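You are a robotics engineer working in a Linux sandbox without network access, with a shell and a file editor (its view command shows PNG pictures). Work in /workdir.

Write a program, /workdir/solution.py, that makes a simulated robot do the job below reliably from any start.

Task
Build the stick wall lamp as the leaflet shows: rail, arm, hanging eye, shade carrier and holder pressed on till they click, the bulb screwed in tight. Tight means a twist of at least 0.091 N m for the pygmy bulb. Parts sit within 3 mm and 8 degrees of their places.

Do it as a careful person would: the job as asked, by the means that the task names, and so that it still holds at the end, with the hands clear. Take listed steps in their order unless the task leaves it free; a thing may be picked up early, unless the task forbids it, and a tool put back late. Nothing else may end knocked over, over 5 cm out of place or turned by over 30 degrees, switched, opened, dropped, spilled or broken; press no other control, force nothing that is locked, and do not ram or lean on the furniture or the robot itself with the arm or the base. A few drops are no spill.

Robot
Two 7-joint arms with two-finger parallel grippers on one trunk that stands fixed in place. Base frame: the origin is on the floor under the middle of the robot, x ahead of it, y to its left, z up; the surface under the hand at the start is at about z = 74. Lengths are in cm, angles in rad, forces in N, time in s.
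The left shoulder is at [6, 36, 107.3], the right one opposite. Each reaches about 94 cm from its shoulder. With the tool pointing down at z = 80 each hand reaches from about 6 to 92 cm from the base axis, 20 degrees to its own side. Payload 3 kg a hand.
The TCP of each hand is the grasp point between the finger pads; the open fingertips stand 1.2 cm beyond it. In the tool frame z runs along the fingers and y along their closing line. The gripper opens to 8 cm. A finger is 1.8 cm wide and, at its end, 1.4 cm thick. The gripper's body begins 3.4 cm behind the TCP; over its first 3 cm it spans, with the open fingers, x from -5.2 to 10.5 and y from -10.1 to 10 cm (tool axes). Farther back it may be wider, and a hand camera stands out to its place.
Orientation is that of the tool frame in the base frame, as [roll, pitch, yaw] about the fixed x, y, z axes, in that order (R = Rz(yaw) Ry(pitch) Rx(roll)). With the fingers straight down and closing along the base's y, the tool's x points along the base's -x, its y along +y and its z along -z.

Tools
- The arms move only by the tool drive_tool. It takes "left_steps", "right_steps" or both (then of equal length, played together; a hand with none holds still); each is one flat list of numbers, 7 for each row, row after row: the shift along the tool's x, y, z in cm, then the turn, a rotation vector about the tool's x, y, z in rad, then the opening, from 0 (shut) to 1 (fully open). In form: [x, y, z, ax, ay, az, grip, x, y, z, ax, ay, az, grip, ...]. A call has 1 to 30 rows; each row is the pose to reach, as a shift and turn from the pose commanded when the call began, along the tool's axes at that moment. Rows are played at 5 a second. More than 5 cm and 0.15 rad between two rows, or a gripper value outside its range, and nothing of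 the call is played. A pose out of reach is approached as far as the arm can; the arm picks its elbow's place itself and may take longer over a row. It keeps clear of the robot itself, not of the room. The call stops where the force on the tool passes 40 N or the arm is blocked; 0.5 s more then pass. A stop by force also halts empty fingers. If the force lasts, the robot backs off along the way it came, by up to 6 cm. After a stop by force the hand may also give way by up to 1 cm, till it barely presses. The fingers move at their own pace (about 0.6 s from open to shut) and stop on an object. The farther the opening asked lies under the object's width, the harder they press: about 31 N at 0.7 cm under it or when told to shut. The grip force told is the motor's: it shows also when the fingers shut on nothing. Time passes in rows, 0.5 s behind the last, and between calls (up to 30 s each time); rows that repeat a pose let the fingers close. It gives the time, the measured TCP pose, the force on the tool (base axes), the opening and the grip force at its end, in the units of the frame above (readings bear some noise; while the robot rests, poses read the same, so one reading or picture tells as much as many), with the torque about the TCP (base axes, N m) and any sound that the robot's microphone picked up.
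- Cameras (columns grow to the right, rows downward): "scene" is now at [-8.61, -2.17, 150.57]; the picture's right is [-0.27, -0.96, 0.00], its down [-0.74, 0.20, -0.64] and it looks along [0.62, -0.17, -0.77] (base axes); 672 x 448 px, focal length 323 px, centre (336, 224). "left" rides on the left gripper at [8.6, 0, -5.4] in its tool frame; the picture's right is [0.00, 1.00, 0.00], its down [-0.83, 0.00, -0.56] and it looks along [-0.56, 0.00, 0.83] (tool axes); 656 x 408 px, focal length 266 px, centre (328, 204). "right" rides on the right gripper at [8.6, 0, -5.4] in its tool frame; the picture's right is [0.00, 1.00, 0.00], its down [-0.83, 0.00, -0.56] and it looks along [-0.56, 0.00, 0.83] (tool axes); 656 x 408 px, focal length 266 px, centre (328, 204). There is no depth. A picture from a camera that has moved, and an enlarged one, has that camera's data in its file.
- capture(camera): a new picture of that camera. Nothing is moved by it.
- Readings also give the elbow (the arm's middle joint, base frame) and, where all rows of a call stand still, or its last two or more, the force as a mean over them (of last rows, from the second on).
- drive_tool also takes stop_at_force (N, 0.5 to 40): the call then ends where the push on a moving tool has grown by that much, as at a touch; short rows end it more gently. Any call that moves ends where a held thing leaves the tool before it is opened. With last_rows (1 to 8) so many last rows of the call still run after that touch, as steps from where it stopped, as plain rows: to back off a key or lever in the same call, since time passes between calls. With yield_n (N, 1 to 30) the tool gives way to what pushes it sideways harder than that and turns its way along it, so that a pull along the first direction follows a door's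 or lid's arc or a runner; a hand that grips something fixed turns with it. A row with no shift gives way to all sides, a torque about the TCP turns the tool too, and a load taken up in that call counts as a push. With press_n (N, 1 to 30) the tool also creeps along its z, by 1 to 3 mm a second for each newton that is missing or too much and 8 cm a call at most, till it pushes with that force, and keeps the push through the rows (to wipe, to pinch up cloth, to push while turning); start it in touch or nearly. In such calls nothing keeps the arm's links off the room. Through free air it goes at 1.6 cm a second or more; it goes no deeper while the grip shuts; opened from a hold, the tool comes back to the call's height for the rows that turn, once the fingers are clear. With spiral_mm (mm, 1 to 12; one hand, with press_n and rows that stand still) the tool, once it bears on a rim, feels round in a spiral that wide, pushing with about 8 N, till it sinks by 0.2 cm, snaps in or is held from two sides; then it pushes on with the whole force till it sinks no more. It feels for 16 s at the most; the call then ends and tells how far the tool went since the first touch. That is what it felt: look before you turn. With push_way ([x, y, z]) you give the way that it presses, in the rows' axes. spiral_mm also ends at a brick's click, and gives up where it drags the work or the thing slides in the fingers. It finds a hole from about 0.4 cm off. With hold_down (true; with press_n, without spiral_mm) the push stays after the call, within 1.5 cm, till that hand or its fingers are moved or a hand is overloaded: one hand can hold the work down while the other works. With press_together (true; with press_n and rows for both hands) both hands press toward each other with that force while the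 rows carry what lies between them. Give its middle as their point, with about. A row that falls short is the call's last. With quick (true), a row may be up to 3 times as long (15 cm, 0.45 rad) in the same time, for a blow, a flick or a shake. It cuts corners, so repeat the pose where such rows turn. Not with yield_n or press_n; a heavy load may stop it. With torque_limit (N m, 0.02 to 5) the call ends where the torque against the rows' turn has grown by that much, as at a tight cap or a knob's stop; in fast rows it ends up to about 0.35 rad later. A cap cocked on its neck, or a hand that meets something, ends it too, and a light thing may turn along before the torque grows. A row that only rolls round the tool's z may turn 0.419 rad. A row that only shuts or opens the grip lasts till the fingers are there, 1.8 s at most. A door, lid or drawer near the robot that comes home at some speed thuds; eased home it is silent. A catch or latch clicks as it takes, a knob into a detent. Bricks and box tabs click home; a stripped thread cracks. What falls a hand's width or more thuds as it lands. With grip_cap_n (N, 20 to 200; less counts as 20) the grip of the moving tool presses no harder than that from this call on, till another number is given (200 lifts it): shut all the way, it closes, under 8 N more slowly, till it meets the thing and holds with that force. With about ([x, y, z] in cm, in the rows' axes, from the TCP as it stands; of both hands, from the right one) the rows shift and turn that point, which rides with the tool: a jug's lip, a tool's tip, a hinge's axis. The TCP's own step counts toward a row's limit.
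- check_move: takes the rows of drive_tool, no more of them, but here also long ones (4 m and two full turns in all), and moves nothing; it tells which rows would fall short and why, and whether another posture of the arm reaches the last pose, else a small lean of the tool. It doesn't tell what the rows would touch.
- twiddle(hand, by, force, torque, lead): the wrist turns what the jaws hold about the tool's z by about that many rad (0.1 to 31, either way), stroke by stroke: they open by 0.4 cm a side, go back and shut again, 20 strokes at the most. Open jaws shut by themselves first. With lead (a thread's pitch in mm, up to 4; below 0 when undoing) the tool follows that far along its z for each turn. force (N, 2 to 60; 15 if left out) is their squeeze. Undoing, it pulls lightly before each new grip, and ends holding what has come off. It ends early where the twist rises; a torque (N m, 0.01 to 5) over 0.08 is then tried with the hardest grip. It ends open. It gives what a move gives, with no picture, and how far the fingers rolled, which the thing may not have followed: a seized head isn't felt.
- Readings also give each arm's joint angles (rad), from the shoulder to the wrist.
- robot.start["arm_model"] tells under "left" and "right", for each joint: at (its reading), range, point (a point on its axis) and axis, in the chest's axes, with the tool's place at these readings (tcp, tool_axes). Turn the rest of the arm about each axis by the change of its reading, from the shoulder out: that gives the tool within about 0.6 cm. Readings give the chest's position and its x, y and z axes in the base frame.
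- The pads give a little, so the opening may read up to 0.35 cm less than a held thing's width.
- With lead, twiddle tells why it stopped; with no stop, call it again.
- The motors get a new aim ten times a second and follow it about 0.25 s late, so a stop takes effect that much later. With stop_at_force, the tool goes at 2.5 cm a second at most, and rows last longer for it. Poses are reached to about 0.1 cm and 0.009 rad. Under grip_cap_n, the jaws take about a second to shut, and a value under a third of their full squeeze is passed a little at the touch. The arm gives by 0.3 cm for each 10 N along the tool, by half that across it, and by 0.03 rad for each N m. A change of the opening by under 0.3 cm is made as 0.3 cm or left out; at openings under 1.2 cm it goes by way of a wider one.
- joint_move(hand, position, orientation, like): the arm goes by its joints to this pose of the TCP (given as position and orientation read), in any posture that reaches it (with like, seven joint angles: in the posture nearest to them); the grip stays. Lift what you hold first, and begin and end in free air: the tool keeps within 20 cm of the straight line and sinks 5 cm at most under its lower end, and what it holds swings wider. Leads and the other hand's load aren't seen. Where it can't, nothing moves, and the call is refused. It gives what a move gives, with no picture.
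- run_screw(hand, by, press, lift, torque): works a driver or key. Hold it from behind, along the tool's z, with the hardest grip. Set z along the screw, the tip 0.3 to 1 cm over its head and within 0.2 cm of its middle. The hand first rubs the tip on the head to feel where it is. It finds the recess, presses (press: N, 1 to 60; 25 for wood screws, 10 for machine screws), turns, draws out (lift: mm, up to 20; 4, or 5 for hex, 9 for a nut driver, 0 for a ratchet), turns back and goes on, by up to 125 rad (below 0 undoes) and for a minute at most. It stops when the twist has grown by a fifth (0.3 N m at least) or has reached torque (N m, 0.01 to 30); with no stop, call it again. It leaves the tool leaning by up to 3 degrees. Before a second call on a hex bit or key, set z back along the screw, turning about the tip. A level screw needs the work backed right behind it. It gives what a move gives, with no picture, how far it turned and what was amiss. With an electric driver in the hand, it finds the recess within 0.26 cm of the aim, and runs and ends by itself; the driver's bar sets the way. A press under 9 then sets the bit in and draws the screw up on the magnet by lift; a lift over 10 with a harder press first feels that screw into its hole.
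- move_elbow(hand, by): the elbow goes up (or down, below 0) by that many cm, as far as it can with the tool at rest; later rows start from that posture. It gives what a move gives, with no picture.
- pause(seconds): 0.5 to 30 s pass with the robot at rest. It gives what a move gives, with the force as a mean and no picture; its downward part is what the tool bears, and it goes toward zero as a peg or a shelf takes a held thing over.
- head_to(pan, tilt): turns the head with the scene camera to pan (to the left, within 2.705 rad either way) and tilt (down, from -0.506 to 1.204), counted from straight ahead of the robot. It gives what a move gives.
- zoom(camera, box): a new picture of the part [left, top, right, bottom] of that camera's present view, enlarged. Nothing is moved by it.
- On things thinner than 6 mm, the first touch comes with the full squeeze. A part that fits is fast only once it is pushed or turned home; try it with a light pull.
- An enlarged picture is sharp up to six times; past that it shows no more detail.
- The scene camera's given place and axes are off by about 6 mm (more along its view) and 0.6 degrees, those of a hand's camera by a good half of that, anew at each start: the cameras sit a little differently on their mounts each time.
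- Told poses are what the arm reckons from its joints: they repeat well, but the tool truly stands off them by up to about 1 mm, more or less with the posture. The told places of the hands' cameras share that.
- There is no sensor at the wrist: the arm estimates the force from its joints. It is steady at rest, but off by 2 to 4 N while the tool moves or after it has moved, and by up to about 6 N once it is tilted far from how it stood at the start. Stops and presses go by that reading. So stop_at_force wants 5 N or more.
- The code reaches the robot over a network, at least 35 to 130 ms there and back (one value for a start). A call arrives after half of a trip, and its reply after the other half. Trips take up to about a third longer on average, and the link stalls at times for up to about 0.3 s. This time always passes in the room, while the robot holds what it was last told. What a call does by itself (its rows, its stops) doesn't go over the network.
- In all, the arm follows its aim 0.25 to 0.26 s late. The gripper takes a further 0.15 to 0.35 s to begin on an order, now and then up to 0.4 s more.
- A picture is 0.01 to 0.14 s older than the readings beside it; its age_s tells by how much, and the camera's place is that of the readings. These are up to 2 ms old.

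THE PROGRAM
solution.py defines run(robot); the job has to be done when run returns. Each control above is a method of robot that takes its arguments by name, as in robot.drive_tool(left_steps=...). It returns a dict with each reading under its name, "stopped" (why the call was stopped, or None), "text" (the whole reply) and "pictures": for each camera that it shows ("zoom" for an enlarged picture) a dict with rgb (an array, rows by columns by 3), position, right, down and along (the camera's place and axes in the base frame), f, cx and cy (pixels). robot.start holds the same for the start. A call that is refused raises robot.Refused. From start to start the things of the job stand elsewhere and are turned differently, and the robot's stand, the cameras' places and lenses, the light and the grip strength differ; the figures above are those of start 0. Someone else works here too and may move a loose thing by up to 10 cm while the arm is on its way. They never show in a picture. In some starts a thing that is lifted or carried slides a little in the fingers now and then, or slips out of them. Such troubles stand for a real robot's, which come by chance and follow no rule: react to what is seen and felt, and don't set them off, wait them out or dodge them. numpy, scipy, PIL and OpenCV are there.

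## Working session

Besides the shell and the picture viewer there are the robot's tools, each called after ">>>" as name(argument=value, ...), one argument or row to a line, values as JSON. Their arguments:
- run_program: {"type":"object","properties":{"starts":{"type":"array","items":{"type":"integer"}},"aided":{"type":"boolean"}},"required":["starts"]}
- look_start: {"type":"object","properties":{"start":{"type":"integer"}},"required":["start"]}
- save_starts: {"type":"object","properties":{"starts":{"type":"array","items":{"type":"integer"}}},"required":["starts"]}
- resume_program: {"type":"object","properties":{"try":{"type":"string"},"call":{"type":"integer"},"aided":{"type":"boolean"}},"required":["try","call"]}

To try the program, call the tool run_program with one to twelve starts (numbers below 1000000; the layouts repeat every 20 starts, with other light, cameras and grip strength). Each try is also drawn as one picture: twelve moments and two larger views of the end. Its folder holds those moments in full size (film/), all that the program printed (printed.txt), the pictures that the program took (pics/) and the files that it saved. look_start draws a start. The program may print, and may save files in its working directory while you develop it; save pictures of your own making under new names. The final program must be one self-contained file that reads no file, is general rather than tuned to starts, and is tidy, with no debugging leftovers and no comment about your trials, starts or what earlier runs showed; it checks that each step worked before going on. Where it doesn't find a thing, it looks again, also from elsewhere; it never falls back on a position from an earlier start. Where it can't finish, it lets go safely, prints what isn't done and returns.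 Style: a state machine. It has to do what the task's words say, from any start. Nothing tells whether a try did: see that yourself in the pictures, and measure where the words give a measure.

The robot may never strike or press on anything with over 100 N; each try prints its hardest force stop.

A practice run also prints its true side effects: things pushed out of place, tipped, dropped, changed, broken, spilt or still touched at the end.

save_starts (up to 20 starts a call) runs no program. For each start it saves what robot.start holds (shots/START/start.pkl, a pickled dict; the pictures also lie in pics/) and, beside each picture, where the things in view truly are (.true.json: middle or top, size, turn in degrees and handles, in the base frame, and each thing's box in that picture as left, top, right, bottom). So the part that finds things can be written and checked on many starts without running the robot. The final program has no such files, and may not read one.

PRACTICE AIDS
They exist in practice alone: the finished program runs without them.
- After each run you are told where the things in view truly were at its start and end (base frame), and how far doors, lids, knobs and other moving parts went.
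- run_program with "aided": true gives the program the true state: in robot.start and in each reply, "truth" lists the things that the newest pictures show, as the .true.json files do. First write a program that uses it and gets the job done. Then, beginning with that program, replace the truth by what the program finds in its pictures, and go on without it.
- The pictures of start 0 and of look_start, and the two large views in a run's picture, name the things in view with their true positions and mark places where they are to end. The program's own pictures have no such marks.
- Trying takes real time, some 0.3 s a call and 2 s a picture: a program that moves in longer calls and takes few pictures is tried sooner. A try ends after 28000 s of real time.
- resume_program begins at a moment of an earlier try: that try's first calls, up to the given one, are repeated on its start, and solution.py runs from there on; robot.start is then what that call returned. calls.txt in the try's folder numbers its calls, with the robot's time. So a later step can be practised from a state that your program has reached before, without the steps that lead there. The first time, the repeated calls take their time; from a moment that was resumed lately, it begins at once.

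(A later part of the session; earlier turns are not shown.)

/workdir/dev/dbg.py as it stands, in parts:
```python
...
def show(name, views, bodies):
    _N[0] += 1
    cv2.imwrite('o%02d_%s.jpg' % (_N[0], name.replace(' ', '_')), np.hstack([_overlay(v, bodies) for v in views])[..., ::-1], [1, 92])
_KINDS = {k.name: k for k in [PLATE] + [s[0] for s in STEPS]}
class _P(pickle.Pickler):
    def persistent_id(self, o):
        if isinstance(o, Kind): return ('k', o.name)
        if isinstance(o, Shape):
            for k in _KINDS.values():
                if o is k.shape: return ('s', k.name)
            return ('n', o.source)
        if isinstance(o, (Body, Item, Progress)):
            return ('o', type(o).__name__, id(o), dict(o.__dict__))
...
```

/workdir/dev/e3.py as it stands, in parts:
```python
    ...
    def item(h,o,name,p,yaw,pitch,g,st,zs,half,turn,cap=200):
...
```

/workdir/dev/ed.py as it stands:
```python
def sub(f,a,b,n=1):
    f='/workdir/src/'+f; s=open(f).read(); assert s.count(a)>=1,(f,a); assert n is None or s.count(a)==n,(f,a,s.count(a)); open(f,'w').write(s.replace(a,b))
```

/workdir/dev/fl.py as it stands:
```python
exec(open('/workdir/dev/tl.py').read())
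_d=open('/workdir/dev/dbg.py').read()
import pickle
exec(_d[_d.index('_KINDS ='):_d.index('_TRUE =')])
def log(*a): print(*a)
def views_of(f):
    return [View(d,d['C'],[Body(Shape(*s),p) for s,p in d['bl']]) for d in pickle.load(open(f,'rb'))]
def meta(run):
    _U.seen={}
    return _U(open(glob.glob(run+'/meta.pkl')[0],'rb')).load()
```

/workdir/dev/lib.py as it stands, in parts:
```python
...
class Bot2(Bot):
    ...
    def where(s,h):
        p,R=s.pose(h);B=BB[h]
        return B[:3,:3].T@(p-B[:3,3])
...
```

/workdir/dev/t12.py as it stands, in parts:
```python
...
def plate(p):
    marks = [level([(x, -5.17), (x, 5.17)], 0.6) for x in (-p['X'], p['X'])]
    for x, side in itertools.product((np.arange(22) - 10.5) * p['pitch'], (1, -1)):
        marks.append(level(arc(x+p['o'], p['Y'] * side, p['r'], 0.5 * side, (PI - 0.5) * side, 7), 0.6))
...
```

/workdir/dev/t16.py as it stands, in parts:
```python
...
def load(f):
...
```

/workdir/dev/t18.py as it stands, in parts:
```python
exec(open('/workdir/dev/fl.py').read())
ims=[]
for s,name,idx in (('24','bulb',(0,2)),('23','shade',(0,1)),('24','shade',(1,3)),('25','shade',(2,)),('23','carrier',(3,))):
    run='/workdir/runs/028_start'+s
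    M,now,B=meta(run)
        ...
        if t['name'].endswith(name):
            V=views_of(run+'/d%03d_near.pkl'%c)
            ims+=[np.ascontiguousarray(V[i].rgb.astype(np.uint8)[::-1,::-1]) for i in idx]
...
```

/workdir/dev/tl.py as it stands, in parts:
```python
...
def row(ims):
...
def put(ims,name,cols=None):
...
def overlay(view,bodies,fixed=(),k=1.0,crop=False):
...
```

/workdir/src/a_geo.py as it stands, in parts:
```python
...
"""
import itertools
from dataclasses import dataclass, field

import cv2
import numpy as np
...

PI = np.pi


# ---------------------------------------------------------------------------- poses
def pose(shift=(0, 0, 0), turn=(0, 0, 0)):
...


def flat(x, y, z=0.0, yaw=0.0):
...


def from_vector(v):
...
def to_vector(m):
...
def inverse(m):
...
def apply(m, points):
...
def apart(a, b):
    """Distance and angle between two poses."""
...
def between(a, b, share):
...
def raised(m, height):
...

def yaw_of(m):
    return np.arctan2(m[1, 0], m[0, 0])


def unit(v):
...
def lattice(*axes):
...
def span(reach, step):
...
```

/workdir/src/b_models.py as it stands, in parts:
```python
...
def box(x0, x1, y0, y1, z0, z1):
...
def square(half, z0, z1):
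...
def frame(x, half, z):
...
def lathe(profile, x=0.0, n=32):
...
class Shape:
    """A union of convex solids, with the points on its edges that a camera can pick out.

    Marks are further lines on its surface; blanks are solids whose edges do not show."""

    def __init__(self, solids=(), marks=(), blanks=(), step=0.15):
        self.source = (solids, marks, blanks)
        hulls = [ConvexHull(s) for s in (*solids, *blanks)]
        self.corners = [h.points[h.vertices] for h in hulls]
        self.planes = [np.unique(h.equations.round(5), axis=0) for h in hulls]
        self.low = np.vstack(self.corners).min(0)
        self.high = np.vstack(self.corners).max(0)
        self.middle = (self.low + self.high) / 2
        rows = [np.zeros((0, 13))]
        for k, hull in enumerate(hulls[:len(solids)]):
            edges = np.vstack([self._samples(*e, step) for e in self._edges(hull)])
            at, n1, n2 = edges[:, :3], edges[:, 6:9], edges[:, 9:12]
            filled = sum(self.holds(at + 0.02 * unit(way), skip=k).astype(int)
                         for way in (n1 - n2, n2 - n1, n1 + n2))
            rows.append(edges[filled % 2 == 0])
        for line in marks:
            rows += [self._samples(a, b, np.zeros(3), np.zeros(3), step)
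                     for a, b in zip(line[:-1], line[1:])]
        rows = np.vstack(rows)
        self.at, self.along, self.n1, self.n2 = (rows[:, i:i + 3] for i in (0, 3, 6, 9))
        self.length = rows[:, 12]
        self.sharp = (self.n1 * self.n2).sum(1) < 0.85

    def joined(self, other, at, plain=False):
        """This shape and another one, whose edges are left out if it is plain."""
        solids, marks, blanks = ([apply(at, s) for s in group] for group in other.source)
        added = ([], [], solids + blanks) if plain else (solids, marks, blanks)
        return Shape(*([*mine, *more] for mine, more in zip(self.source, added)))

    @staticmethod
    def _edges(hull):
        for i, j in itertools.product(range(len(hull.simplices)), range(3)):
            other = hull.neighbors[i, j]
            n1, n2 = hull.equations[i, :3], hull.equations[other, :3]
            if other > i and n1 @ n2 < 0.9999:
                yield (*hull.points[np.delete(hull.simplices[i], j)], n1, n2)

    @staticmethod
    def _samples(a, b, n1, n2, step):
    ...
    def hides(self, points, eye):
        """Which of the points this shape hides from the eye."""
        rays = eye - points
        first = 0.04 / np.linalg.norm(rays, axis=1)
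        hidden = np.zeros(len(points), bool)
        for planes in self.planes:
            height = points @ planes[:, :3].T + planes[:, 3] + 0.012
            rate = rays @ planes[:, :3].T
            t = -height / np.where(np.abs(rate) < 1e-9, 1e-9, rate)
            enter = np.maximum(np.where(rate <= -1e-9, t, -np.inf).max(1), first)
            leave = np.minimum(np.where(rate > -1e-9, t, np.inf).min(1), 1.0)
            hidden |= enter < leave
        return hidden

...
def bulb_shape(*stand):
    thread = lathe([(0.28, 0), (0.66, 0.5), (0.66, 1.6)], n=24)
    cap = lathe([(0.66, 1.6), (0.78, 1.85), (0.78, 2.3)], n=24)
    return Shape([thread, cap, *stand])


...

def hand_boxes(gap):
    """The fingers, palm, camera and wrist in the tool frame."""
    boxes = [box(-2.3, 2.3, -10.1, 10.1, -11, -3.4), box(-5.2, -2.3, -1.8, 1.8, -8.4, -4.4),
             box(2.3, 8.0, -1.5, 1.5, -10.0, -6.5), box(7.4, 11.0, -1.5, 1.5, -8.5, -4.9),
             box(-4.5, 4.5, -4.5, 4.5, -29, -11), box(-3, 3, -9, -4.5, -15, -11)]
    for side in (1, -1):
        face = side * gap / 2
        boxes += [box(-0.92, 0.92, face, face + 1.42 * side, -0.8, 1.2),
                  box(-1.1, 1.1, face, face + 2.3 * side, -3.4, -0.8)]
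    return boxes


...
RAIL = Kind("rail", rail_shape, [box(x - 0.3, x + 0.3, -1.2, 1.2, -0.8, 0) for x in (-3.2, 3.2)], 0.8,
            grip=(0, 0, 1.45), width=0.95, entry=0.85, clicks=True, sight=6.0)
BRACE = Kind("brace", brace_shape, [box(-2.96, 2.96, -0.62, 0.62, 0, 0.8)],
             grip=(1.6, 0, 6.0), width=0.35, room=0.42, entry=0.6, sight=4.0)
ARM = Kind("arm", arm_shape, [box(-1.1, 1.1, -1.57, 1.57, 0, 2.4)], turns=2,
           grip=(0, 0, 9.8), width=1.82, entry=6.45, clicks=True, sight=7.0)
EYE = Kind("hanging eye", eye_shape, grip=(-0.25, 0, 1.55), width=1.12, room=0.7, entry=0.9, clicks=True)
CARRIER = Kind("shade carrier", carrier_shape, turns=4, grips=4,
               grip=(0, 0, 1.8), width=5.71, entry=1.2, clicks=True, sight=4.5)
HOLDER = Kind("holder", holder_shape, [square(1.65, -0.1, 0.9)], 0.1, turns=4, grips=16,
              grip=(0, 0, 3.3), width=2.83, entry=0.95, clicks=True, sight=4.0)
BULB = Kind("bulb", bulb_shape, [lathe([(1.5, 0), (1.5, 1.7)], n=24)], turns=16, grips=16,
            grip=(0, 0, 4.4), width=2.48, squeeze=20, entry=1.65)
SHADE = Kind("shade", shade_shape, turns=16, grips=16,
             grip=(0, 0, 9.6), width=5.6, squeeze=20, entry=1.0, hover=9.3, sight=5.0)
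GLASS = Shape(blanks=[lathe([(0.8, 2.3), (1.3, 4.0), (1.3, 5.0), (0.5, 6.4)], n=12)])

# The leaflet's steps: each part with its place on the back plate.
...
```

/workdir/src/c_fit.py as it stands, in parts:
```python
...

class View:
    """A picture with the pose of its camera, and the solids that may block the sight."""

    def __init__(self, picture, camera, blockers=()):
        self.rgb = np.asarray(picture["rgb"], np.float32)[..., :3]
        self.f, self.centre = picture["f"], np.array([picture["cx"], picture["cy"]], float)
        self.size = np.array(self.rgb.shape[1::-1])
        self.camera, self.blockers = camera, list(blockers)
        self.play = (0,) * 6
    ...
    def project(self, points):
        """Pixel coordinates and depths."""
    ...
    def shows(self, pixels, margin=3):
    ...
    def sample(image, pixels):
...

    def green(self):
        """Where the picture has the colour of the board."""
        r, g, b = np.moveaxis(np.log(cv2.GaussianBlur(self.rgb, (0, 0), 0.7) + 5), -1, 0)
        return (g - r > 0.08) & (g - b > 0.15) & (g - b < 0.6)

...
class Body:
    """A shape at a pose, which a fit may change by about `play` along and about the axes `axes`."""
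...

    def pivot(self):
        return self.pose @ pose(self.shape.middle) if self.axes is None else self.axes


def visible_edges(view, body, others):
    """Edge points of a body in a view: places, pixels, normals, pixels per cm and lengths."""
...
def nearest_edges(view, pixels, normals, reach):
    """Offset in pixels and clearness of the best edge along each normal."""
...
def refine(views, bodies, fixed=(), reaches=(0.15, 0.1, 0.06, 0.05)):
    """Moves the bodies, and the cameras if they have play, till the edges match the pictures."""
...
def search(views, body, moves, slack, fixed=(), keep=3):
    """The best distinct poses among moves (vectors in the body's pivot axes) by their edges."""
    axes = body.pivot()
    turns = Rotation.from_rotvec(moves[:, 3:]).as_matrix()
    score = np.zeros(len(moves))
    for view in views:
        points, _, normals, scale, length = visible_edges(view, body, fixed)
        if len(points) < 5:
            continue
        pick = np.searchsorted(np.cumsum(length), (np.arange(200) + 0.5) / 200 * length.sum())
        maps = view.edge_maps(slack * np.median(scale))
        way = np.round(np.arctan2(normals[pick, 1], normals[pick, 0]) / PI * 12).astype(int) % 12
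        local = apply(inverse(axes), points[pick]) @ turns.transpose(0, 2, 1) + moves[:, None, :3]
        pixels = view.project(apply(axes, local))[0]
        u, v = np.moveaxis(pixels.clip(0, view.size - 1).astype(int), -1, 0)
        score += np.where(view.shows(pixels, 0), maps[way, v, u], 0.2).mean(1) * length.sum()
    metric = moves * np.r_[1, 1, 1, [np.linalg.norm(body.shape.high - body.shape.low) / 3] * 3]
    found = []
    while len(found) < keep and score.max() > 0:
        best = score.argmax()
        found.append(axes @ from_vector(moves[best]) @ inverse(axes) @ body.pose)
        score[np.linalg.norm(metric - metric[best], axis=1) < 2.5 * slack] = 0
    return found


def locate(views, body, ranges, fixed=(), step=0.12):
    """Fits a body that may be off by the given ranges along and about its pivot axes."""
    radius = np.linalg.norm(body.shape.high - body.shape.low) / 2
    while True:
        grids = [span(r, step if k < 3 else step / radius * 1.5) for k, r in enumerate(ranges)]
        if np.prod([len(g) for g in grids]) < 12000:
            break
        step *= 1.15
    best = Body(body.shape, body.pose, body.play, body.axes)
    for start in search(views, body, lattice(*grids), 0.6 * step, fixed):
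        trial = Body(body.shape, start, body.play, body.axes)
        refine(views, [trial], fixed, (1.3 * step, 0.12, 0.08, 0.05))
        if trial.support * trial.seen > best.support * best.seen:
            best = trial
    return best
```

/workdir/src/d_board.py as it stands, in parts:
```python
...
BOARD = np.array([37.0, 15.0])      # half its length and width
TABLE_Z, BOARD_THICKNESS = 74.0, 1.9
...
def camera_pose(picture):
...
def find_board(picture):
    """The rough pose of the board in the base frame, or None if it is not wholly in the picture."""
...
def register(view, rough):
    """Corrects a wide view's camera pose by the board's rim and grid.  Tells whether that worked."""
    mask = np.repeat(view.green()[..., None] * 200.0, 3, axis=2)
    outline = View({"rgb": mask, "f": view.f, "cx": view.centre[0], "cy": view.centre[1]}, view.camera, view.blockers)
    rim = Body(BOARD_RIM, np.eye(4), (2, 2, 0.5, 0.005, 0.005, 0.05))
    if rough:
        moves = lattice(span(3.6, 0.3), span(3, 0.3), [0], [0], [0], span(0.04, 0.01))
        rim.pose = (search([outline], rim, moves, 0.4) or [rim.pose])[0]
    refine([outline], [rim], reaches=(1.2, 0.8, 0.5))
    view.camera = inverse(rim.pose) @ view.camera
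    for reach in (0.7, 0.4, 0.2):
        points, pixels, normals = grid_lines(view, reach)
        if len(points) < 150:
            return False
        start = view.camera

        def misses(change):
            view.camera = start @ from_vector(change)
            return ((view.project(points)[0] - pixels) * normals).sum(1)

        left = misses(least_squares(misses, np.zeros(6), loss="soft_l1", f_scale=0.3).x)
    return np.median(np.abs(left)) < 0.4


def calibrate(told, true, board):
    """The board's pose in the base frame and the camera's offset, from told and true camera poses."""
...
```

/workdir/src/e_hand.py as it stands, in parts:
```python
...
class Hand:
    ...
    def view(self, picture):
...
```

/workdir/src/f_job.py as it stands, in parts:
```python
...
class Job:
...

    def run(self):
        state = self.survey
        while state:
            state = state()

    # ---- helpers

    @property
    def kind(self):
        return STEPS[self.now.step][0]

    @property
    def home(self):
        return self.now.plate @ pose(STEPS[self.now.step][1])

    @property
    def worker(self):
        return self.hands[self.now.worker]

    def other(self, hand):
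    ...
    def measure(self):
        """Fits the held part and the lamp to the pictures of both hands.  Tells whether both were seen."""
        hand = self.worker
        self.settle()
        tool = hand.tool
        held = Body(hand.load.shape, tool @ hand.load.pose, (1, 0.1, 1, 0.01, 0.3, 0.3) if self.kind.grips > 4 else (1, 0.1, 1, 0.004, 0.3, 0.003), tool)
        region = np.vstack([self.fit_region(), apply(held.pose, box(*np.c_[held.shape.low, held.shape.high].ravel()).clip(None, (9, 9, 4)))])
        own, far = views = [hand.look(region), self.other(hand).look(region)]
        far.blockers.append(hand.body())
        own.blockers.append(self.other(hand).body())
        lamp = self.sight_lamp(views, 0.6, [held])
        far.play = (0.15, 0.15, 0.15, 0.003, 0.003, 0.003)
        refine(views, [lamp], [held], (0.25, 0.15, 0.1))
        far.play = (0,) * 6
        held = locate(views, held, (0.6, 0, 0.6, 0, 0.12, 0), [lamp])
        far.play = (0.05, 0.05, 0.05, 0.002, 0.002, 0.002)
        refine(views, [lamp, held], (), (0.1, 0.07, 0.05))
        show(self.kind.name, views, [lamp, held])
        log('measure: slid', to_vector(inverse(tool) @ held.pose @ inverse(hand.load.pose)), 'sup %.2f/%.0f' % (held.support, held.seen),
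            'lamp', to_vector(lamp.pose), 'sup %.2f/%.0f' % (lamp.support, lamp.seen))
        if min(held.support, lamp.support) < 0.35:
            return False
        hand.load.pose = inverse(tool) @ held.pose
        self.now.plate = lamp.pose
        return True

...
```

View /workdir/v/a.png

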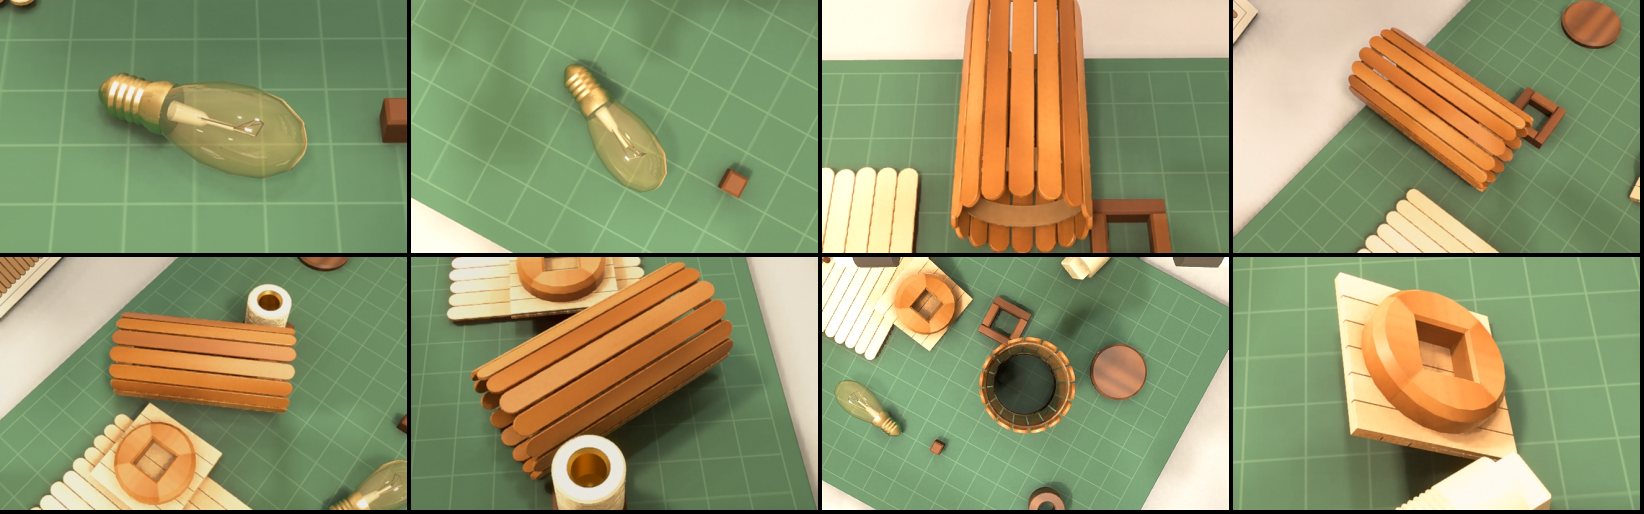

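```bash
cd /workdir; cp -r src src_v1; cat > /tmp/e.py <<'E'
exec(open('/workdir/dev/ed.py').read())
sub('b_models.py','''    Marks are further lines on its surface; blanks are solids whose edges do not show."""

    def __init__(self, solids=(), marks=(), blanks=(), step=0.15):
        self.source = (solids, marks, blanks)
        hulls = [ConvexHull(s) for s in (*solids, *blanks)]
''','''    Marks are further lines on its surface, blanks are solids whose edges do not show, and
    glass hides nothing."""

    def __init__(self, solids=(), marks=(), blanks=(), glass=(), step=0.15):
        self.source = (solids, marks, blanks, glass)
        hulls = [ConvexHull(s) for s in (*glass, *solids, *blanks)]
''')
sub('b_models.py','''        self.low = np.vstack''','''        self.opaque = self.planes[len(glass):]
        self.low = np.vstack''')
sub('b_models.py','''        self.middle = (self.low + self.high) / 2
''','''        self.middle = (self.low + self.high) / 2
        self.radius = np.linalg.norm(np.vstack(self.corners) - self.middle, axis=1).max()
''')
sub('b_models.py','hulls[:len(solids)]','hulls[:len(glass) + len(solids)]')
sub('b_models.py','''        solids, marks, blanks = ([apply(at, s) for s in group] for group in other.source)
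        added = ([], [], solids + blanks) if plain else (solids, marks, blanks)
''','''        solids, marks, blanks, glass = ([apply(at, s) for s in group] for group in other.source)
        added = ([], [], solids + blanks, []) if plain else (solids, marks, blanks, glass)
''')
sub('b_models.py','''        for planes in self.planes:
            height''','''        for planes in self.opaque:
            height''')
sub('b_models.py','''    return Shape([thread, cap, *stand])''','''    glass = lathe([(0.72, 2.3), (1.0, 3.0), (1.22, 3.7), (1.28, 4.5), (1.12, 5.3), (0.8, 5.9), (0.35, 6.3), (0.05, 6.4)], n=24)
    return Shape([thread, cap, *stand], glass=[glass])''')
sub('b_models.py','''GLASS = Shape(blanks=[lathe([(0.8, 2.3), (1.3, 4.0), (1.3, 5.0), (0.5, 6.4)], n=12)])
''','')
sub('c_fit.py','''    """The best distinct poses among moves (vectors in the body's pivot axes) by their edges."""''','''    """The best distinct (score, pose) among moves (vectors in the body's pivot axes) by their edges."""''')
sub('c_fit.py','''    score = np.zeros(len(moves))
''','''    score, least = np.zeros(len(moves)), 0.0
''')
sub('c_fit.py','''        score += np.where(view.shows(pixels, 0), maps[way, v, u], 0.2).mean(1) * length.sum()
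''','''        score += np.where(view.shows(pixels, 0), maps[way, v, u], 0.2).mean(1) * length.sum()
        least += CHANCE * length.sum()
''')
sub('c_fit.py','''        found.append(axes @ from_vector(moves[best]) @ inverse(axes) @ body.pose)''','''        found.append((score[best] - least, axes @ from_vector(moves[best]) @ inverse(axes) @ body.pose))''')
sub('c_fit.py','for start in search(','for _, start in search(')
sub('c_fit.py','''class View:''','''CHANCE = 0.3        # the share of a shape's edges that may match where it is not


class View:''')
sub('c_fit.py','''    def pivot(self):''','''    @property
    def evidence(self):
        return (self.support - CHANCE) * self.seen

    def pivot(self):''')
sub('d_board.py','''        rim.pose = (search([outline], rim, moves, 0.4) or [rim.pose])[0]''','''        for _, rim.pose in search([outline], rim, moves, 0.4, keep=1):
            pass''')
E
python3 /tmp/e.py
cat > src/d_fallen.py <<'E'
# ---------------------------------------------------------------------------- parts that lie any way up

FREE_PLAY = (1, 1, 1, 0.3, 0.3, 0.3)


def aligning(a, b):
    """The least turn that takes direction a to direction b."""
    return pose(turn=Rotation.align_vectors([b], [a])[0].as_rotvec())


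def twins(shape, at):
    """The poses, turned about the middle, in which a shape fills nearly the same box."""
    size, middle = shape.high - shape.low, pose(shape.middle)
    turns = [turn for turn in Rotation.create_group("O") if np.abs(np.abs(turn.apply(size)) - size).max() < 0.2]
    return [at @ middle @ pose(turn=turn.as_rotvec()) @ inverse(middle) for turn in turns]


def best_twin(views, body, fixed):
    trials = [Body(body.shape, at, body.play, body.axes) for at in twins(body.shape, body.pose)]
    for trial in trials:
        refine(views, [trial], fixed, (0.12, 0.08, 0.05))
    return max(trials, key=lambda trial: trial.evidence)


def find_fallen(views, kind, spot, reach, fixed):
    """The best fit of a part that lies about a spot: its outline from above first, then its height and lean."""
    shape = kind.shape
    top = max(views, key=lambda view: unit(view.camera[:3, 3] - spot)[2])
    shifts = lattice(span(reach, 0.25), span(reach, 0.25), *[[0]] * 4)
    outlines = []
    for up in kind.rests:
        rest = aligning(up, (0, 0, 1)) @ pose(-shape.middle)
        rest = raised(rest, -apply(rest, np.vstack(shape.corners))[:, 2].min())
        found = []
        for yaw in np.linspace(0, 2 * PI, int(13 * shape.radius), endpoint=False):
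            body = Body(shape, flat(*spot, yaw) @ rest, axes=pose(spot))
            found += search([top], body, shifts, 0.2, keep=2)
        outlines += sorted(found, key=lambda f: -f[0])[:12]
    step = 0.4 / shape.radius
    leans = lattice([0], [0], span(1.25, 0.25), span(0.4, step), span(0.4, step), [0])
    starts = []
    for _, at in outlines:
        middle = apply(at, shape.middle)
        sight = pose(middle) @ aligning((0, 0, 1), top.camera[:3, 3] - middle)
        starts += search(views, Body(shape, at, axes=sight), leans, 0.2, fixed, keep=1)
    fits = [Body(shape, at, FREE_PLAY) for _, at in sorted(starts, key=lambda s: -s[0])[:10]]
    for fit in fits:
        refine(views, [fit], fixed, (0.35, 0.25, 0.15, 0.1, 0.06))
    fits.sort(key=lambda fit: -fit.evidence)
    DBG[:] = fits
    return best_twin(views, fits[0], fixed)


DBG = []
E
cat > dev/t19.py <<'E'
exec(open('/workdir/dev/fl.py').read())
X,Y,Z=np.eye(3)
RAIL.rests=[Z,-Z,Y,-Y]; BRACE.rests=[Y,-Y,Z,-X,(0.81,0,-0.59)]; ARM.rests=[X,Y,Z,-Z]; EYE.rests=[Z,-Z,Y,-Y,-X]
CARRIER.rests=[Z,-Z,(0.54,0,0.84),X]; HOLDER.rests=[Z,-Z,X,X+Y]; BULB.rests=[Z,(0.99,0,0.156)]; SHADE.rests=[Z,X]
rng=np.random.default_rng(0)
for s in sys.argv[2:]:
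    run='/workdir/runs/028_start'+s
    M,now,B=meta(run); ims=[]
    for c,t,p in M:
        kind=[k for n,k in _KINDS.items() if t['name'].endswith(n)][0]
        if sys.argv[1]!='all' and sys.argv[1] not in kind.name: continue
        V=views_of(run+'/d%03d_near.pkl'%c)
        spot=np.r_[p[:2]+rng.uniform(-1.5,1.5,2),0.6*(abs(p[0])<10.6 and abs(p[1]-2)<5.5)]
        t0=time.time()
        fit=find_fallen(V,kind,spot,max(3,.7*kind.shape.radius),[])
        mid=apply(fit.pose,kind.shape.middle); yaw=np.degrees(yaw_of(B['left']@fit.pose))
        others=[f for f in DBG if np.linalg.norm(apply(f.pose,kind.shape.middle)-mid)>.4]
        print(s,'%-14s'%kind.name,'err',(mid-p).round(2),'tilt %3.0f/%3d yaw %4.0f/%4d'%(np.degrees(np.arccos(fit.pose[2,2])),t['tilt'],yaw,t['yaw']),'sup %.2f/%.0f'%(fit.support,fit.seen),'next %.2f'%max([f.support for f in others],default=0),'%.0fs'%(time.time()-t0))
        ims+=[cv2.resize(overlay(v,[fit]),None,fx=0.4,fy=0.4,interpolation=cv2.INTER_AREA) for v in V[0:3:2]]
    put(ims,'a%s.png'%s,6)
E
(python3 dev/t19.py all 21 22 23 > /tmp/a.txt 2>&1 &) ; python3 dev/t19.py all 24 25 26; sleep 5; cat /tmp/a.txt
```

```text
24 brace          err [-0.12 -0.02  0.02] tilt  90/ 90 yaw  -59/ -59 sup 0.78/168 next 0.54 10s
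24 brace          err [-0.1  -0.04  0.03] tilt  85/ 86 yaw  -26/ -26 sup 0.64/172 next 0.35 11s
24 rail           err [-0.12  0.01 -0.01] tilt  90/ 90 yaw  -85/ -85 sup 0.85/149 next 0.00 10s
24 arm            err [-0.11 -0.02 -0.06] tilt  90/ 90 yaw -150/ 101 sup 0.76/310 next 0.67 15s
24 hanging eye    err [-0.1  -0.01 -0.04] tilt   0/  0 yaw -100/-100 sup 0.77/82 next 0.50 5s
24 shade          err [-0.05  0.03 -0.02] tilt  90/ 90 yaw  120/ -60 sup 0.62/1038 next 0.33 13s
24 shade carrier  err [ 0.02 -0.04  0.05] tilt   0/  0 yaw -179/ -89 sup 0.78/267 next 0.00 10s
24 holder         err [-0.02 -0.05  0.08] tilt   0/  0 yaw  -67/ -92 sup 0.63/116 next 0.00 4s
24 bulb           err [-0.05 -0.03 -0.01] tilt  81/ 81 yaw  -42/ -23 sup 0.50/81 next 0.35 3s
25 brace          err [ 0.09 -0.21 -0.02] tilt  91/ 90 yaw  -30/ -30 sup 0.69/119 next 0.47 11s
25 brace          err [ 0.08 -0.16 -0.04] tilt  85/ 84 yaw -179/-179 sup 0.68/175 next 0.50 10s
25 rail           err [ 0.05 -0.07  0.03] tilt   1/  0 yaw -105/-105 sup 0.72/174 next 0.00 10s
25 arm            err [ 0.07 -0.18  0.08] tilt  90/ 90 yaw  -22/ -29 sup 0.63/317 next 0.53 14s
25 hanging eye    err [ 0.09 -0.11  0.05] tilt   1/  0 yaw  -85/ -84 sup 0.71/84 next 0.43 4s
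25 shade          err [ 0.09 -0.1   0.1 ] tilt   0/  0 yaw -162/-117 sup 0.71/689 next 0.00 16s
25 shade carrier  err [ 0.07 -0.11  0.13] tilt  32/ 32 yaw -104/-104 sup 0.61/248 next 0.00 9s
25 holder         err [ 0.07 -0.07  0.08] tilt  90/ 90 yaw   70/-109 sup 0.60/103 next 0.21 5s
25 bulb           err [ 0.03 -0.13  0.01] tilt  82/ 81 yaw  -27/ -47 sup 0.55/80 next 0.41 3s
26 brace          err [-0.04  0.01  0.07] tilt  90/ 90 yaw   -6/  92 sup 0.84/129 next 0.62 7s
26 brace          err [-0.03  0.06  0.03] tilt   0/  0 yaw -111/-111 sup 0.77/88 next 0.32 7s
26 rail           err [-0.06  0.08  0.  ] tilt  23/ 23 yaw  -80/ -80 sup 0.76/163 next 0.56 14s
26 arm            err [-0.03  0.07 -0.05] tilt  85/ 85 yaw    0/  -1 sup 0.66/322 next 0.59 16s
26 hanging eye    err [-0.1   0.08  0.01] tilt   1/  0 yaw  -94/ -94 sup 0.72/75 next 0.52 5s
26 shade          err [-0.08 -0.05  0.02] tilt   0/  0 yaw   12/-101 sup 0.69/686 next 0.00 18s
26 shade carrier  err [-0.09 -0.06  0.08] tilt   0/  0 yaw  -11/-101 sup 0.70/268 next 0.00 9s
26 holder         err [-0.06  0.03  0.1 ] tilt   0/  0 yaw  -27/ -90 sup 0.58/116 next 0.00 5s
26 bulb           err [-0.04  0.03  0.03] tilt   0/  0 yaw -116/ -94 sup 0.63/67 next 0.00 3s
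21 brace          err [-0.13  0.01 -0.03] tilt   0/  0 yaw  -87/ -88 sup 0.52/115 next 0.34 10s
21 brace          err [-0.09  0.04 -0.06] tilt   0/  0 yaw  -77/ -77 sup 0.75/108 next 0.34 10s
21 rail           err [-0.11  0.01 -0.07] tilt   4/  3 yaw  -78/ -78 sup 0.66/177 next 0.00 10s
21 arm            err [-0.08  0.05 -0.06] tilt  90/ 90 yaw -161/  53 sup 0.57/329 next 0.42 15s
21 hanging eye    err [0.06 0.08 0.01] tilt  17/ 17 yaw -101/-101 sup 0.64/83 next 0.43 5s
21 shade          err [-0.05  0.03  0.11] tilt   0/  0 yaw  116/ -86 sup 0.67/684 next 0.00 14s
21 shade carrier  err [-0.06  0.05  0.07] tilt   0/  0 yaw  179/ -91 sup 0.78/267 next 0.00 10s
21 holder         err [-0.04  0.09  0.08] tilt  90/ 90 yaw  -95/ -97 sup 0.67/103 next 0.43 4s
21 bulb           err [-0.13  0.05  0.13] tilt  82/ 81 yaw  -24/ 141 sup 0.57/83 next 0.32 3s
22 brace          err [0.13 0.06 0.14] tilt  96/ 96 yaw -102/-102 sup 0.74/170 next 0.56 11s
22 brace          err [0.06 0.03 0.07] tilt  90/ 90 yaw  152/  78 sup 0.81/112 next 0.38 10s
22 rail           err [0.05 0.04 0.08] tilt   4/  0 yaw  -99/-100 sup 0.77/145 next 0.53 10s
22 arm            err [0.04 0.1  0.07] tilt  90/ 90 yaw  180/  90 sup 0.69/280 next 0.64 14s
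22 hanging eye    err [0.1  0.11 0.05] tilt   1/  0 yaw  -77/ -76 sup 0.60/76 next 0.41 3s
22 shade          err [0.04 0.02 0.05] tilt   0/  0 yaw   92/ -89 sup 0.64/675 next 0.00 16s
22 shade carrier  err [ 0.03 -0.01  0.08] tilt   0/  0 yaw  177/ -94 sup 0.80/268 next 0.00 8s
22 holder         err [ 0.04 -0.    0.05] tilt  92/ 92 yaw -180/ -89 sup 0.69/103 next 0.47 6s
22 bulb           err [ 0.1  -0.01  0.05] tilt  81/ 81 yaw  -42/ 163 sup 0.54/80 next 0.31 4s
23 brace          err [-0.15 -0.06  0.09] tilt   0/  0 yaw  -86/ -91 sup 0.39/118 next 0.32 8s
23 brace          err [-0.21  0.1  -0.05] tilt  81/ 80 yaw -100/-100 sup 0.76/166 next 0.53 7s
23 rail           err [-0.11  0.06 -0.05] tilt   1/  0 yaw  -75/ -75 sup 0.78/155 next 0.00 14s
23 arm            err [ 4.47 -2.23 -5.56] tilt  64/  0 yaw  176/ -84 sup 0.37/153 next 0.35 15s
23 hanging eye    err [-0.11  0.06 -0.02] tilt   2/  0 yaw  -94/ -94 sup 0.70/76 next 0.47 4s
23 shade          err [-0.06 -0.05  0.13] tilt  90/ 90 yaw  -94/  86 sup 0.65/982 next 0.00 17s
23 shade carrier  err [-0.05 -0.    0.1 ] tilt  33/ 33 yaw  -90/ -90 sup 0.73/234 next 0.00 10s
23 holder         err [-0.1   0.04  0.12] tilt  92/ 92 yaw  171/ -65 sup 0.65/99 next 0.47 5s
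23 bulb           err [-0.07  0.04 -0.01] tilt  82/ 81 yaw -110/-110 sup 0.52/82 next 0.33 3s
```

View /workdir/v/a23.png

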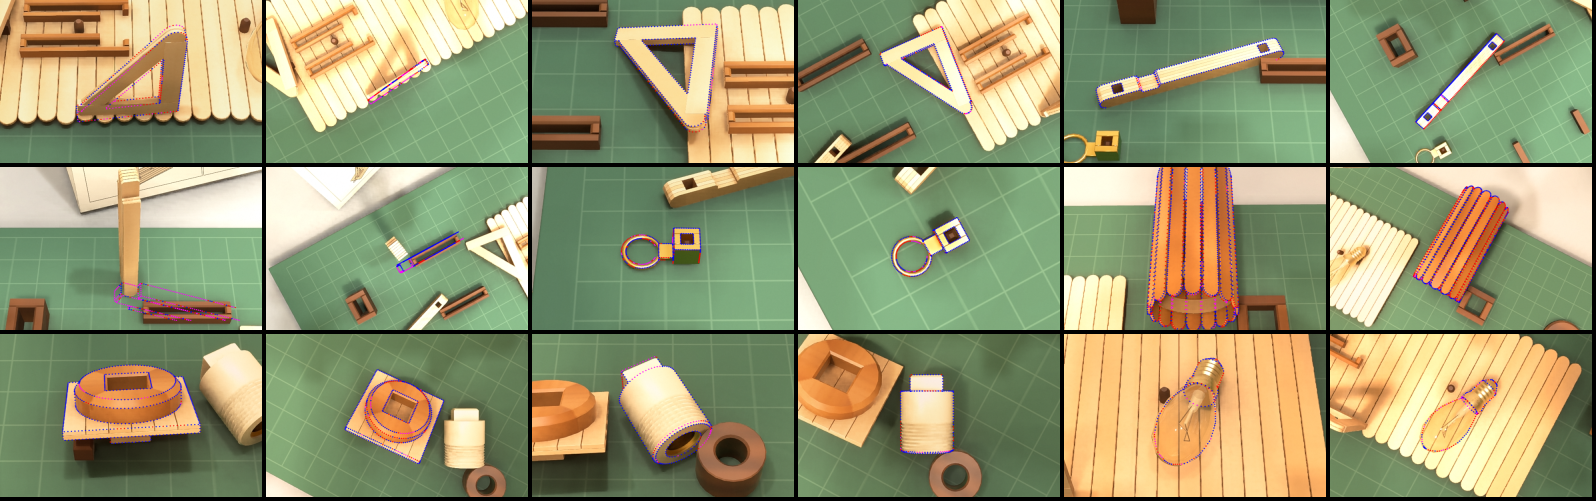

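```bash
cd /workdir; cat > dev/t20.py <<'E'
exec(open('/workdir/dev/fl.py').read())
X,Y,Z=np.eye(3); BULB.rests=[(0.99,0,0.156)]
R=[];ims=[]
for s in ('21','22','24','25'):
    run='/workdir/runs/028_start'+s
    M,now,B=meta(run)
    for c,t,p in M:
        if 'pygmy' not in t['name']: continue
        V=views_of(run+'/d%03d_near.pkl'%c)
        fit=find_fallen(V,BULB,np.r_[p[:2],0],1.5,[])
        for v in V:
            P,px,n,sc,L=visible_edges(v,fit,[]); off,cl=nearest_edges(v,px,n,0.15*np.median(sc))
            loc=apply(inverse(fit.pose),P); out=np.sign(((px-v.project(apply(fit.pose,loc*(0,0,1)*0.98+(0,0,.05)))[0])*n).sum(1))
            R.append(np.c_[loc[:,2],off/sc*out,cl])
        ims.append(overlay(V[0],[fit],crop=True))
R=np.vstack(R)
for z in np.arange(0,6.5,.25):
    m=(R[:,0]>=z)&(R[:,0]<z+.25)&(R[:,2]>.3)
    if m.sum(): print(z,m.sum(),np.percentile(R[m,1],[25,50,75]))
put(ims,'a.png',4)
# stands
run='/workdir/runs/028_start25'; V=views_of(glob.glob(run+'/d*wide.pkl')[0]); M,now,B=meta(run)
def best(f,grid,at):
    out=[]
    for g in grid:
        b=Body(Shape([f(*g)],step=.08),flat(*at),(.1,.1,0,0,0,0)); refine(V,[b],(),(.15,.1)); out.append((round(b.support,2),g,to_vector(b.pose)[:2]))
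    print(sorted(out,key=lambda o:-o[0])[:4])
best(lambda r,h:lathe([(r,0),(r,h)]),list(itertools.product((2.1,2.2,2.3,2.4),(.4,.6,.8,1,1.2))),(29.5,5.5))
best(lambda r,h:square(r,0,h),list(itertools.product((.4,.45,.5,.55),(.6,.8,1,1.2))),(19,-7.5))
best(lambda r,h:square(r,0,h),list(itertools.product((.2,.25,.3),(.5,.7,.9,1.1))),(-30,-4.5))
E
python3 dev/t20.py
```

```text
0.0 136 [0.003 0.026 0.047]
0.25 174 [-0.033 -0.003  0.019]
0.5 140 [-0.023 -0.004  0.011]
0.75 32 [-0.029 -0.004  0.017]
1.0 61 [-0.023 -0.006  0.011]
1.25 32 [-0.042 -0.003  0.021]
1.5 59 [-0.03  -0.004  0.012]
1.75 84 [-0.037 -0.014  0.   ]
2.0 63 [-0.029 -0.014  0.007]
2.25 509 [-0.024 -0.001  0.019]
2.5 64 [-0.012  0.016  0.041]
2.75 66 [-0.023  0.013  0.035]
3.0 66 [-0.025  0.008  0.028]
3.25 64 [-0.011  0.007  0.022]
3.5 52 [-0.013  0.01   0.037]
3.75 64 [-0.023 -0.004  0.012]
4.0 32 [-0.02  -0.002  0.016]
4.25 76 [-0.027 -0.01   0.01 ]
4.5 70 [-0.018 -0.     0.02 ]
4.75 32 [-0.005  0.006  0.027]
5.0 64 [0.    0.018 0.038]
5.25 92 [0.016 0.047 0.07 ]
5.5 64 [0.018 0.043 0.072]
5.75 85 [0.011 0.037 0.072]
6.0 80 [0.009 0.036 0.079]
6.25 203 [0.02  0.04  0.062]
[(np.float64(0.5), (2.2, 0.6), array([29.506,  5.493])), (np.float64(0.48), (2.4, 0.4), array([29.505,  5.469])), (np.float64(0.46), (2.2, 0.4), array([29.511,  5.574])), (np.float64(0.45), (2.3, 0.6), array([29.47 ,  5.365]))]
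[(np.float64(0.73), (0.45, 1), array([19.005, -7.496])), (np.float64(0.66), (0.45, 1.2), array([19.007, -7.488])), (np.float64(0.6), (0.4, 1), array([18.999, -7.534])), (np.float64(0.59), (0.45, 0.8), array([19.029, -7.489]))]
[(np.float64(0.68), (0.2, 0.7), array([-30.026,  -4.494])), (np.float64(0.61), (0.2, 0.9), array([-30.001,  -4.498])), (np.float64(0.58), (0.2, 0.5), array([-30.024,  -4.483])), (np.float64(0.55), (0.25, 0.5), array([-30.018,  -4.482]))]
```

```bash
cd /workdir; cat > /tmp/e.py <<'E'
exec(open('/workdir/dev/ed.py').read())
sub('a_geo.py','''import itertools
from dataclasses import dataclass, field
''','''import itertools
from dataclasses import dataclass, field
from functools import lru_cache
''')
sub('a_geo.py','''PI = np.pi
''','''PI = np.pi
X, Y, Z = np.eye(3)
''')
sub('a_geo.py','''def yaw_of(m):''','''def backed(m, distance):
    return m @ pose((0, 0, -distance))


def aligning(a, b):
    """The least turn that takes direction a to direction b."""
    return pose(turn=Rotation.align_vectors([b], [a])[0].as_rotvec())


def axes_at(point, y, z):
    """The pose with this y axis whose z axis comes nearest to z."""
    m = pose(point)
    x = unit(np.cross(y, z))
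    m[:3, :3] = np.c_[x, y, np.cross(x, y)]
    return m


def yaw_of(m):''')
s=open('/workdir/src/b_models.py').read()
a=s.index('    def joined('); b=s.index('    @staticmethod\n    def _edges')
s=s[:a]+'''    def bounds(self, margin=0.0):
        return box(*np.c_[self.low - margin, self.high + margin].ravel())

'''+s[b:]
s=s.replace('''(1.12, 5.3), (0.8, 5.9), (0.35, 6.3), (0.05, 6.4)], n=24)''','''(1.16, 5.3), (0.85, 5.9),
                   (0.38, 6.32), (0.05, 6.43)], n=24)''')
s=s[:s.index('def hand_boxes')]+'''def palm_boxes(pad=0.0):
    """The palm, camera and wrist in the tool frame."""
    sizes = [(-2.3, 2.3, -10.1, 10.1, -11, -3.4), (-5.2, -2.3, -1.8, 1.8, -8.4, -4.4),
             (2.3, 8.0, -1.5, 1.5, -10.0, -6.5), (7.4, 11.0, -1.5, 1.5, -8.5, -4.9),
             (-4.5, 4.5, -4.5, 4.5, -29, -11), (-3, 3, -9, -4.5, -15, -11)]
    return [box(*np.add(size, (-pad, pad) * 3)) for size in sizes]


def finger_boxes(gap):
    return [box(-half, half, side * gap / 2, side * (gap / 2 + thick), z0, z1)
            for side in (1, -1) for half, thick, z0, z1 in ((0.92, 1.42, -0.8, 1.2), (1.1, 2.3, -3.4, -0.8))]


def surface_points(boxes, step=1.0):
    points = []
    for corners in boxes:
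        low, high = corners.min(0), corners.max(0)
        counts = np.ceil((high - low) / step).astype(int).clip(2) + 1
        grid = lattice(*map(np.linspace, low, high, counts))
        points.append(grid[((grid == low) | (grid == high)).any(1)])
    return np.vstack(points)


PALM_POINTS = surface_points(palm_boxes(0.4), 1.5)


@lru_cache(64)
def finger_points(gap):
    return surface_points(finger_boxes(gap), 0.4)


def hand_points(gap):
    return np.vstack([PALM_POINTS, finger_points(gap)])


@lru_cache(64)
def hand_shape(gap):
    return Shape(blanks=palm_boxes() + finger_boxes(gap))


def around(z, width, n=8):
    """Pinches across a part's axis at this height, from n sides."""
    return [((0, 0, z), (np.cos(t), np.sin(t), 0), width) for t in np.arange(n) * PI / n]


@dataclass(eq=False)
class Kind:
    """What is known of a part beforehand.  Its own frame has its origin in the middle of its foot."""
    name: str
    build: object            # makes its shape
    stand: tuple = ()        # solids of the stand that it is kept on
    stand_z: float = 0.0     # height of its foot when on the stand
    turns: int = 1           # it is the same after this share of a full turn
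    grips: int = 2           # directions from which the fingers can close on it to fit it
    grip: tuple = (0, 0, 0)  # where they do so
    width: float = 0.0       # their gap on it
    lean: float = 0.8        # how far they may lean
    room: float = 1.0        # how much farther they open on each side
    squeeze: float = 200     # limit of the grip force
    entry: float = 0.0       # its way from the first possible touch to its place
    hover: float = 1.0       # how far over that touch it is brought in
    clicks: bool = False
    sight: float = 3.0       # radius of the region about its foot that shows the fit
    rests: tuple = ()        # its directions that may point up once it has fallen
    pinches: tuple = ()      # other ways to hold it: middle, closing line and gap

    def __post_init__(self):
        self.shape = self.build()
        self.stored = self.build(*self.stand) if self.stand else self.shape


PLATE = Kind("back plate", plate_shape)
RAIL = Kind("rail", rail_shape, [box(x - 0.3, x + 0.3, -1.2, 1.2, -0.8, 0) for x in (-3.2, 3.2)], 0.8,
            grip=(0, 0, 1.45), width=0.95, lean=0.45, entry=0.85, clicks=True, sight=6.0, rests=(Z, -Z, Y, -Y),
            pinches=[((x, 0, 0.475), line, 0.93) for x in (-4.4, -1, 2.5, 4.4) for line in (Y, Z)])
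BRACE = Kind("brace", brace_shape, [box(-2.96, 2.96, -0.62, 0.62, 0, 0.8)],
             grip=(1.6, 0, 6.0), width=0.35, room=0.42, entry=0.6, sight=4.0, rests=(Y, -Y, Z, -X, (0.81, 0, -0.59)),
             pinches=[((0, 0, 0.5), X, 4.95), ((1.97, 0, 3.23), Z, 6.42), ((0.72, 0, 1.3), (0.807, 0, -0.591), 4.38),
                      ((-1.6, 0, 0.8), Y, 0.35), ((2.0, 0, 0.6), Y, 0.35), ((1.8, 0, 5.4), Y, 0.35)])
ARM = Kind("arm", arm_shape, [box(-1.1, 1.1, -1.57, 1.57, 0, 2.4)], turns=2,
           grip=(0, 0, 9.8), width=1.82, lean=0.45, entry=6.45, clicks=True, sight=7.0, rests=(X, Y, Z, -Z),
           pinches=[((0, 0, z), line, gap) for z in (1.5, 3.5, 6, 9.5) for line, gap in ((Y, 1.82), (X, 0.91))])
EYE = Kind("hanging eye", eye_shape, [square(0.21, 0, 0.7)],
           grip=(-0.25, 0, 1.55), width=1.12, lean=0.45, room=0.7, entry=0.9, clicks=True, rests=(Z, -Z, Y, -Y, -X),
           pinches=[((0, 0, 0.6), Y, 1.12), ((0, 0, 0.6), Z, 1.12), ((-2.1, 0, 0.1), Y, 1.8), ((-2.3, 0, 0.1), Z, 0.17)])
CARRIER = Kind("shade carrier", carrier_shape, [square(0.45, 0, 1.0)], turns=4, grips=4,
               grip=(0, 0, 1.8), width=5.71, entry=1.2, clicks=True, sight=4.5, rests=(Z, -Z, (0.54, 0, 0.84), X),
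               pinches=around(1.44, 5.71, 2) + around(0.6, 1.82, 2))
HOLDER = Kind("holder", holder_shape, [square(1.65, -0.1, 0.9)], 0.1, turns=4, grips=16,
              grip=(0, 0, 3.3), width=2.9, entry=0.95, clicks=True, sight=4.0, rests=(Z, -Z, X, X + Y),
              pinches=around(1.6, 2.9) + around(3.3, 2.9) + around(0.4, 1.76, 2))
BULB = Kind("bulb", bulb_shape, [lathe([(1.5, 0), (1.5, 1.7)], n=24)], turns=16, grips=16,
            grip=(0, 0, 4.4), width=2.45, lean=0, squeeze=20, entry=1.65, rests=(Z, (0.99, 0, 0.156)),
            pinches=around(1.5, 1.42) + around(4.4, 2.45))
SHADE = Kind("shade", shade_shape, [lathe([(2.25, 0), (2.25, 0.6)])], turns=16, grips=16,
             grip=(0, 0, 9.6), width=5.6, lean=0.45, squeeze=20, entry=1.0, hover=9.3, sight=5.0, rests=(Z, X),
             pinches=around(1.8, 5.6) + around(5.7, 5.6) + around(9.6, 5.6))

# The leaflet's steps: each part with its place on the back plate.
STEPS = [(RAIL, (-1.3, 0, 0.6)), (BRACE, (-6.0, 1.2, 0.6)), (BRACE, (-6.0, -1.2, 0.6)),
         (ARM, (-4.0, 0, 0.65)), (EYE, (-9.8, 0, 0.6)), (CARRIER, (-4.0, 0, 11.25)),
         (HOLDER, (-4.0, 0, 12.95)), (BULB, (-4.0, 0, 15.6)), (SHADE, (-4.0, 0, 12.89))]


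'''
open('/workdir/src/b_models.py','w').write(s)
sub('d_board.py','''        for _, rim.pose in search([outline], rim, moves, 0.4, keep=1):
            pass''','''        found = search([outline], rim, moves, 0.4, keep=1)
        if not found:
            return False
        rim.pose = found[0][1]''')
sub('c_fit.py','''    def green(self):''','''    def covered(self, solids, margin):
        """Where convex solids show in the picture."""
        mask = np.zeros(self.rgb.shape[:2], np.uint8)
        for corners in solids:
            pixels, depth = self.project(corners)
            if depth.min() > 1:
                cv2.fillConvexPoly(mask, cv2.convexHull(pixels.astype(np.int32)), 1)
        return cv2.dilate(mask, np.ones((2 * margin + 1,) * 2)) > 0

    def green(self):''')
E
python3 /tmp/e.py
cat > src/d_fallen.py <<'E'
# ---------------------------------------------------------------------------- parts that lie any way up

FREE_PLAY = (1, 1, 1, 0.3, 0.3, 0.3)


def odd_spots(views, bodies, plate, radius, near, keep=6):
    """Places on the board, the plate or the table where something shows that is none of the bodies."""
    xs, ys = span(BOARD[0] + 14, 0.4), span(BOARD[1] + 12, 0.4)
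    points = lattice(xs, ys, [0.0])
    outside = (np.abs(points[:, :2]) - BOARD).max(1)
    off_plate = (np.abs(apply(inverse(plate), points)[:, :2]) - PLATE.shape.high[:2]).max(1)
    points[:, 2] = np.select([outside > 0, off_plate < 0], [-BOARD_THICKNESS, 0.6], 0)
    slab = [apply(plate, PLATE.shape.source[2][0])]
    solids = [apply(body.pose, c) for body in bodies for c in body.shape.corners if np.ptp(c[:, 1]) < 10]
    total, count = np.zeros(len(points)), np.zeros(len(points))
    for view in views:
        def at(image, shift=(0, 0, 0)):
            return view.sample(image.astype(np.float32), view.project(points + shift)[0].reshape(len(xs), -1, 2)).ravel()

        pixels, depth = view.project(points)
        known = view.shows(pixels) & (depth > 3) & (depth < 50) & (at(view.covered(solids, 3)) < 0.5)
        for blocker in view.blockers:
            known &= ~blocker.shape.hides(*(apply(inverse(blocker.pose), p) for p in (points, view.camera[:3, 3])))
        light = np.log(cv2.GaussianBlur(view.rgb.mean(2), (0, 0), 0.8) + 20)
        along, across = (np.abs(at(light, 0.2 * way) - at(light, -0.2 * way)) for way in (plate[:3, 1], plate[:3, 0]))
        bare = (outside < -0.4) & (at(view.covered(slab, 3)) < 0.5)
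        odd = np.select([bare, off_plate < -0.7, outside > 2.0],
                        [1 - at(view.green(), 0.3 * Z), np.clip(along / 0.12 - 0.3, 0, 1),
                         0.7 * np.clip(np.hypot(along, across) / 0.15 - 0.3, 0, 1)], np.nan)
        known &= ~np.isnan(odd)
        total[known] += odd[known]
        count[known] += 1
    odd = ndimage.gaussian_filter((total / np.maximum(count, 2)).reshape(len(xs), -1), 1.0) ** 2
    merit = ndimage.gaussian_filter(odd, 0.4 * radius / 0.4).ravel()
    merit /= 1 + (np.linalg.norm(points[:, :2] - near[:2], axis=1) / 20) ** 2
    DBG[:] = [odd]
    spots = []
    for _ in range(keep):
        spots.append(points[merit.argmax()])
        merit[np.linalg.norm(points - spots[-1], axis=1) < max(4.0, radius)] = 0
    return spots


def best_twin(views, body, fixed):
    """The best fit among the poses in which the body fills nearly the same box."""
    shape = body.shape
    size, middle = shape.high - shape.low, pose(shape.middle)
    trials = [Body(shape, body.pose @ middle @ pose(turn=turn.as_rotvec()) @ inverse(middle), FREE_PLAY)
              for turn in Rotation.create_group("O") if np.abs(np.abs(turn.apply(size)) - size).max() < 0.2]
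    for trial in trials:
        refine(views, [trial], fixed, (0.2, 0.12, 0.08, 0.05))
    return max(trials, key=lambda trial: trial.evidence)


def overlaps(body, others):
    """Whether a good part of the body would lie inside other things."""
    shape = body.shape
    core = apply(body.pose, [(c + 2 * corners.mean(0)) / 3 for corners in shape.corners for c in corners])
    inside = (np.abs(core[:, :2]) < BOARD).all(1) & (core[:, 2] < -0.1) | (core[:, 2] < -BOARD_THICKNESS)
    for other in others:
        inside |= other.shape.distance(apply(inverse(other.pose), core)) < -0.05
    return inside.mean() > 0.3


def find_fallen(views, kind, spot, reach, fixed):
    """The best fit of a part that lies about a spot: its outline from above first, then its height and lean."""
    def steepness(view):
        eye = view.camera[:3, 3]
        hidden = any(b.shape.hides(*(apply(inverse(b.pose), p) for p in ([spot + 3 * Z], eye)))[0] for b in fixed)
        return unit(eye - spot)[2] - hidden

    shape, top = kind.shape, max(views, key=steepness)
    shifts = lattice(span(reach, 0.25), span(reach, 0.25), *[[0]] * 4)
    outlines = []
    for up in kind.rests:
        rest = aligning(up, Z) @ pose(-shape.middle)
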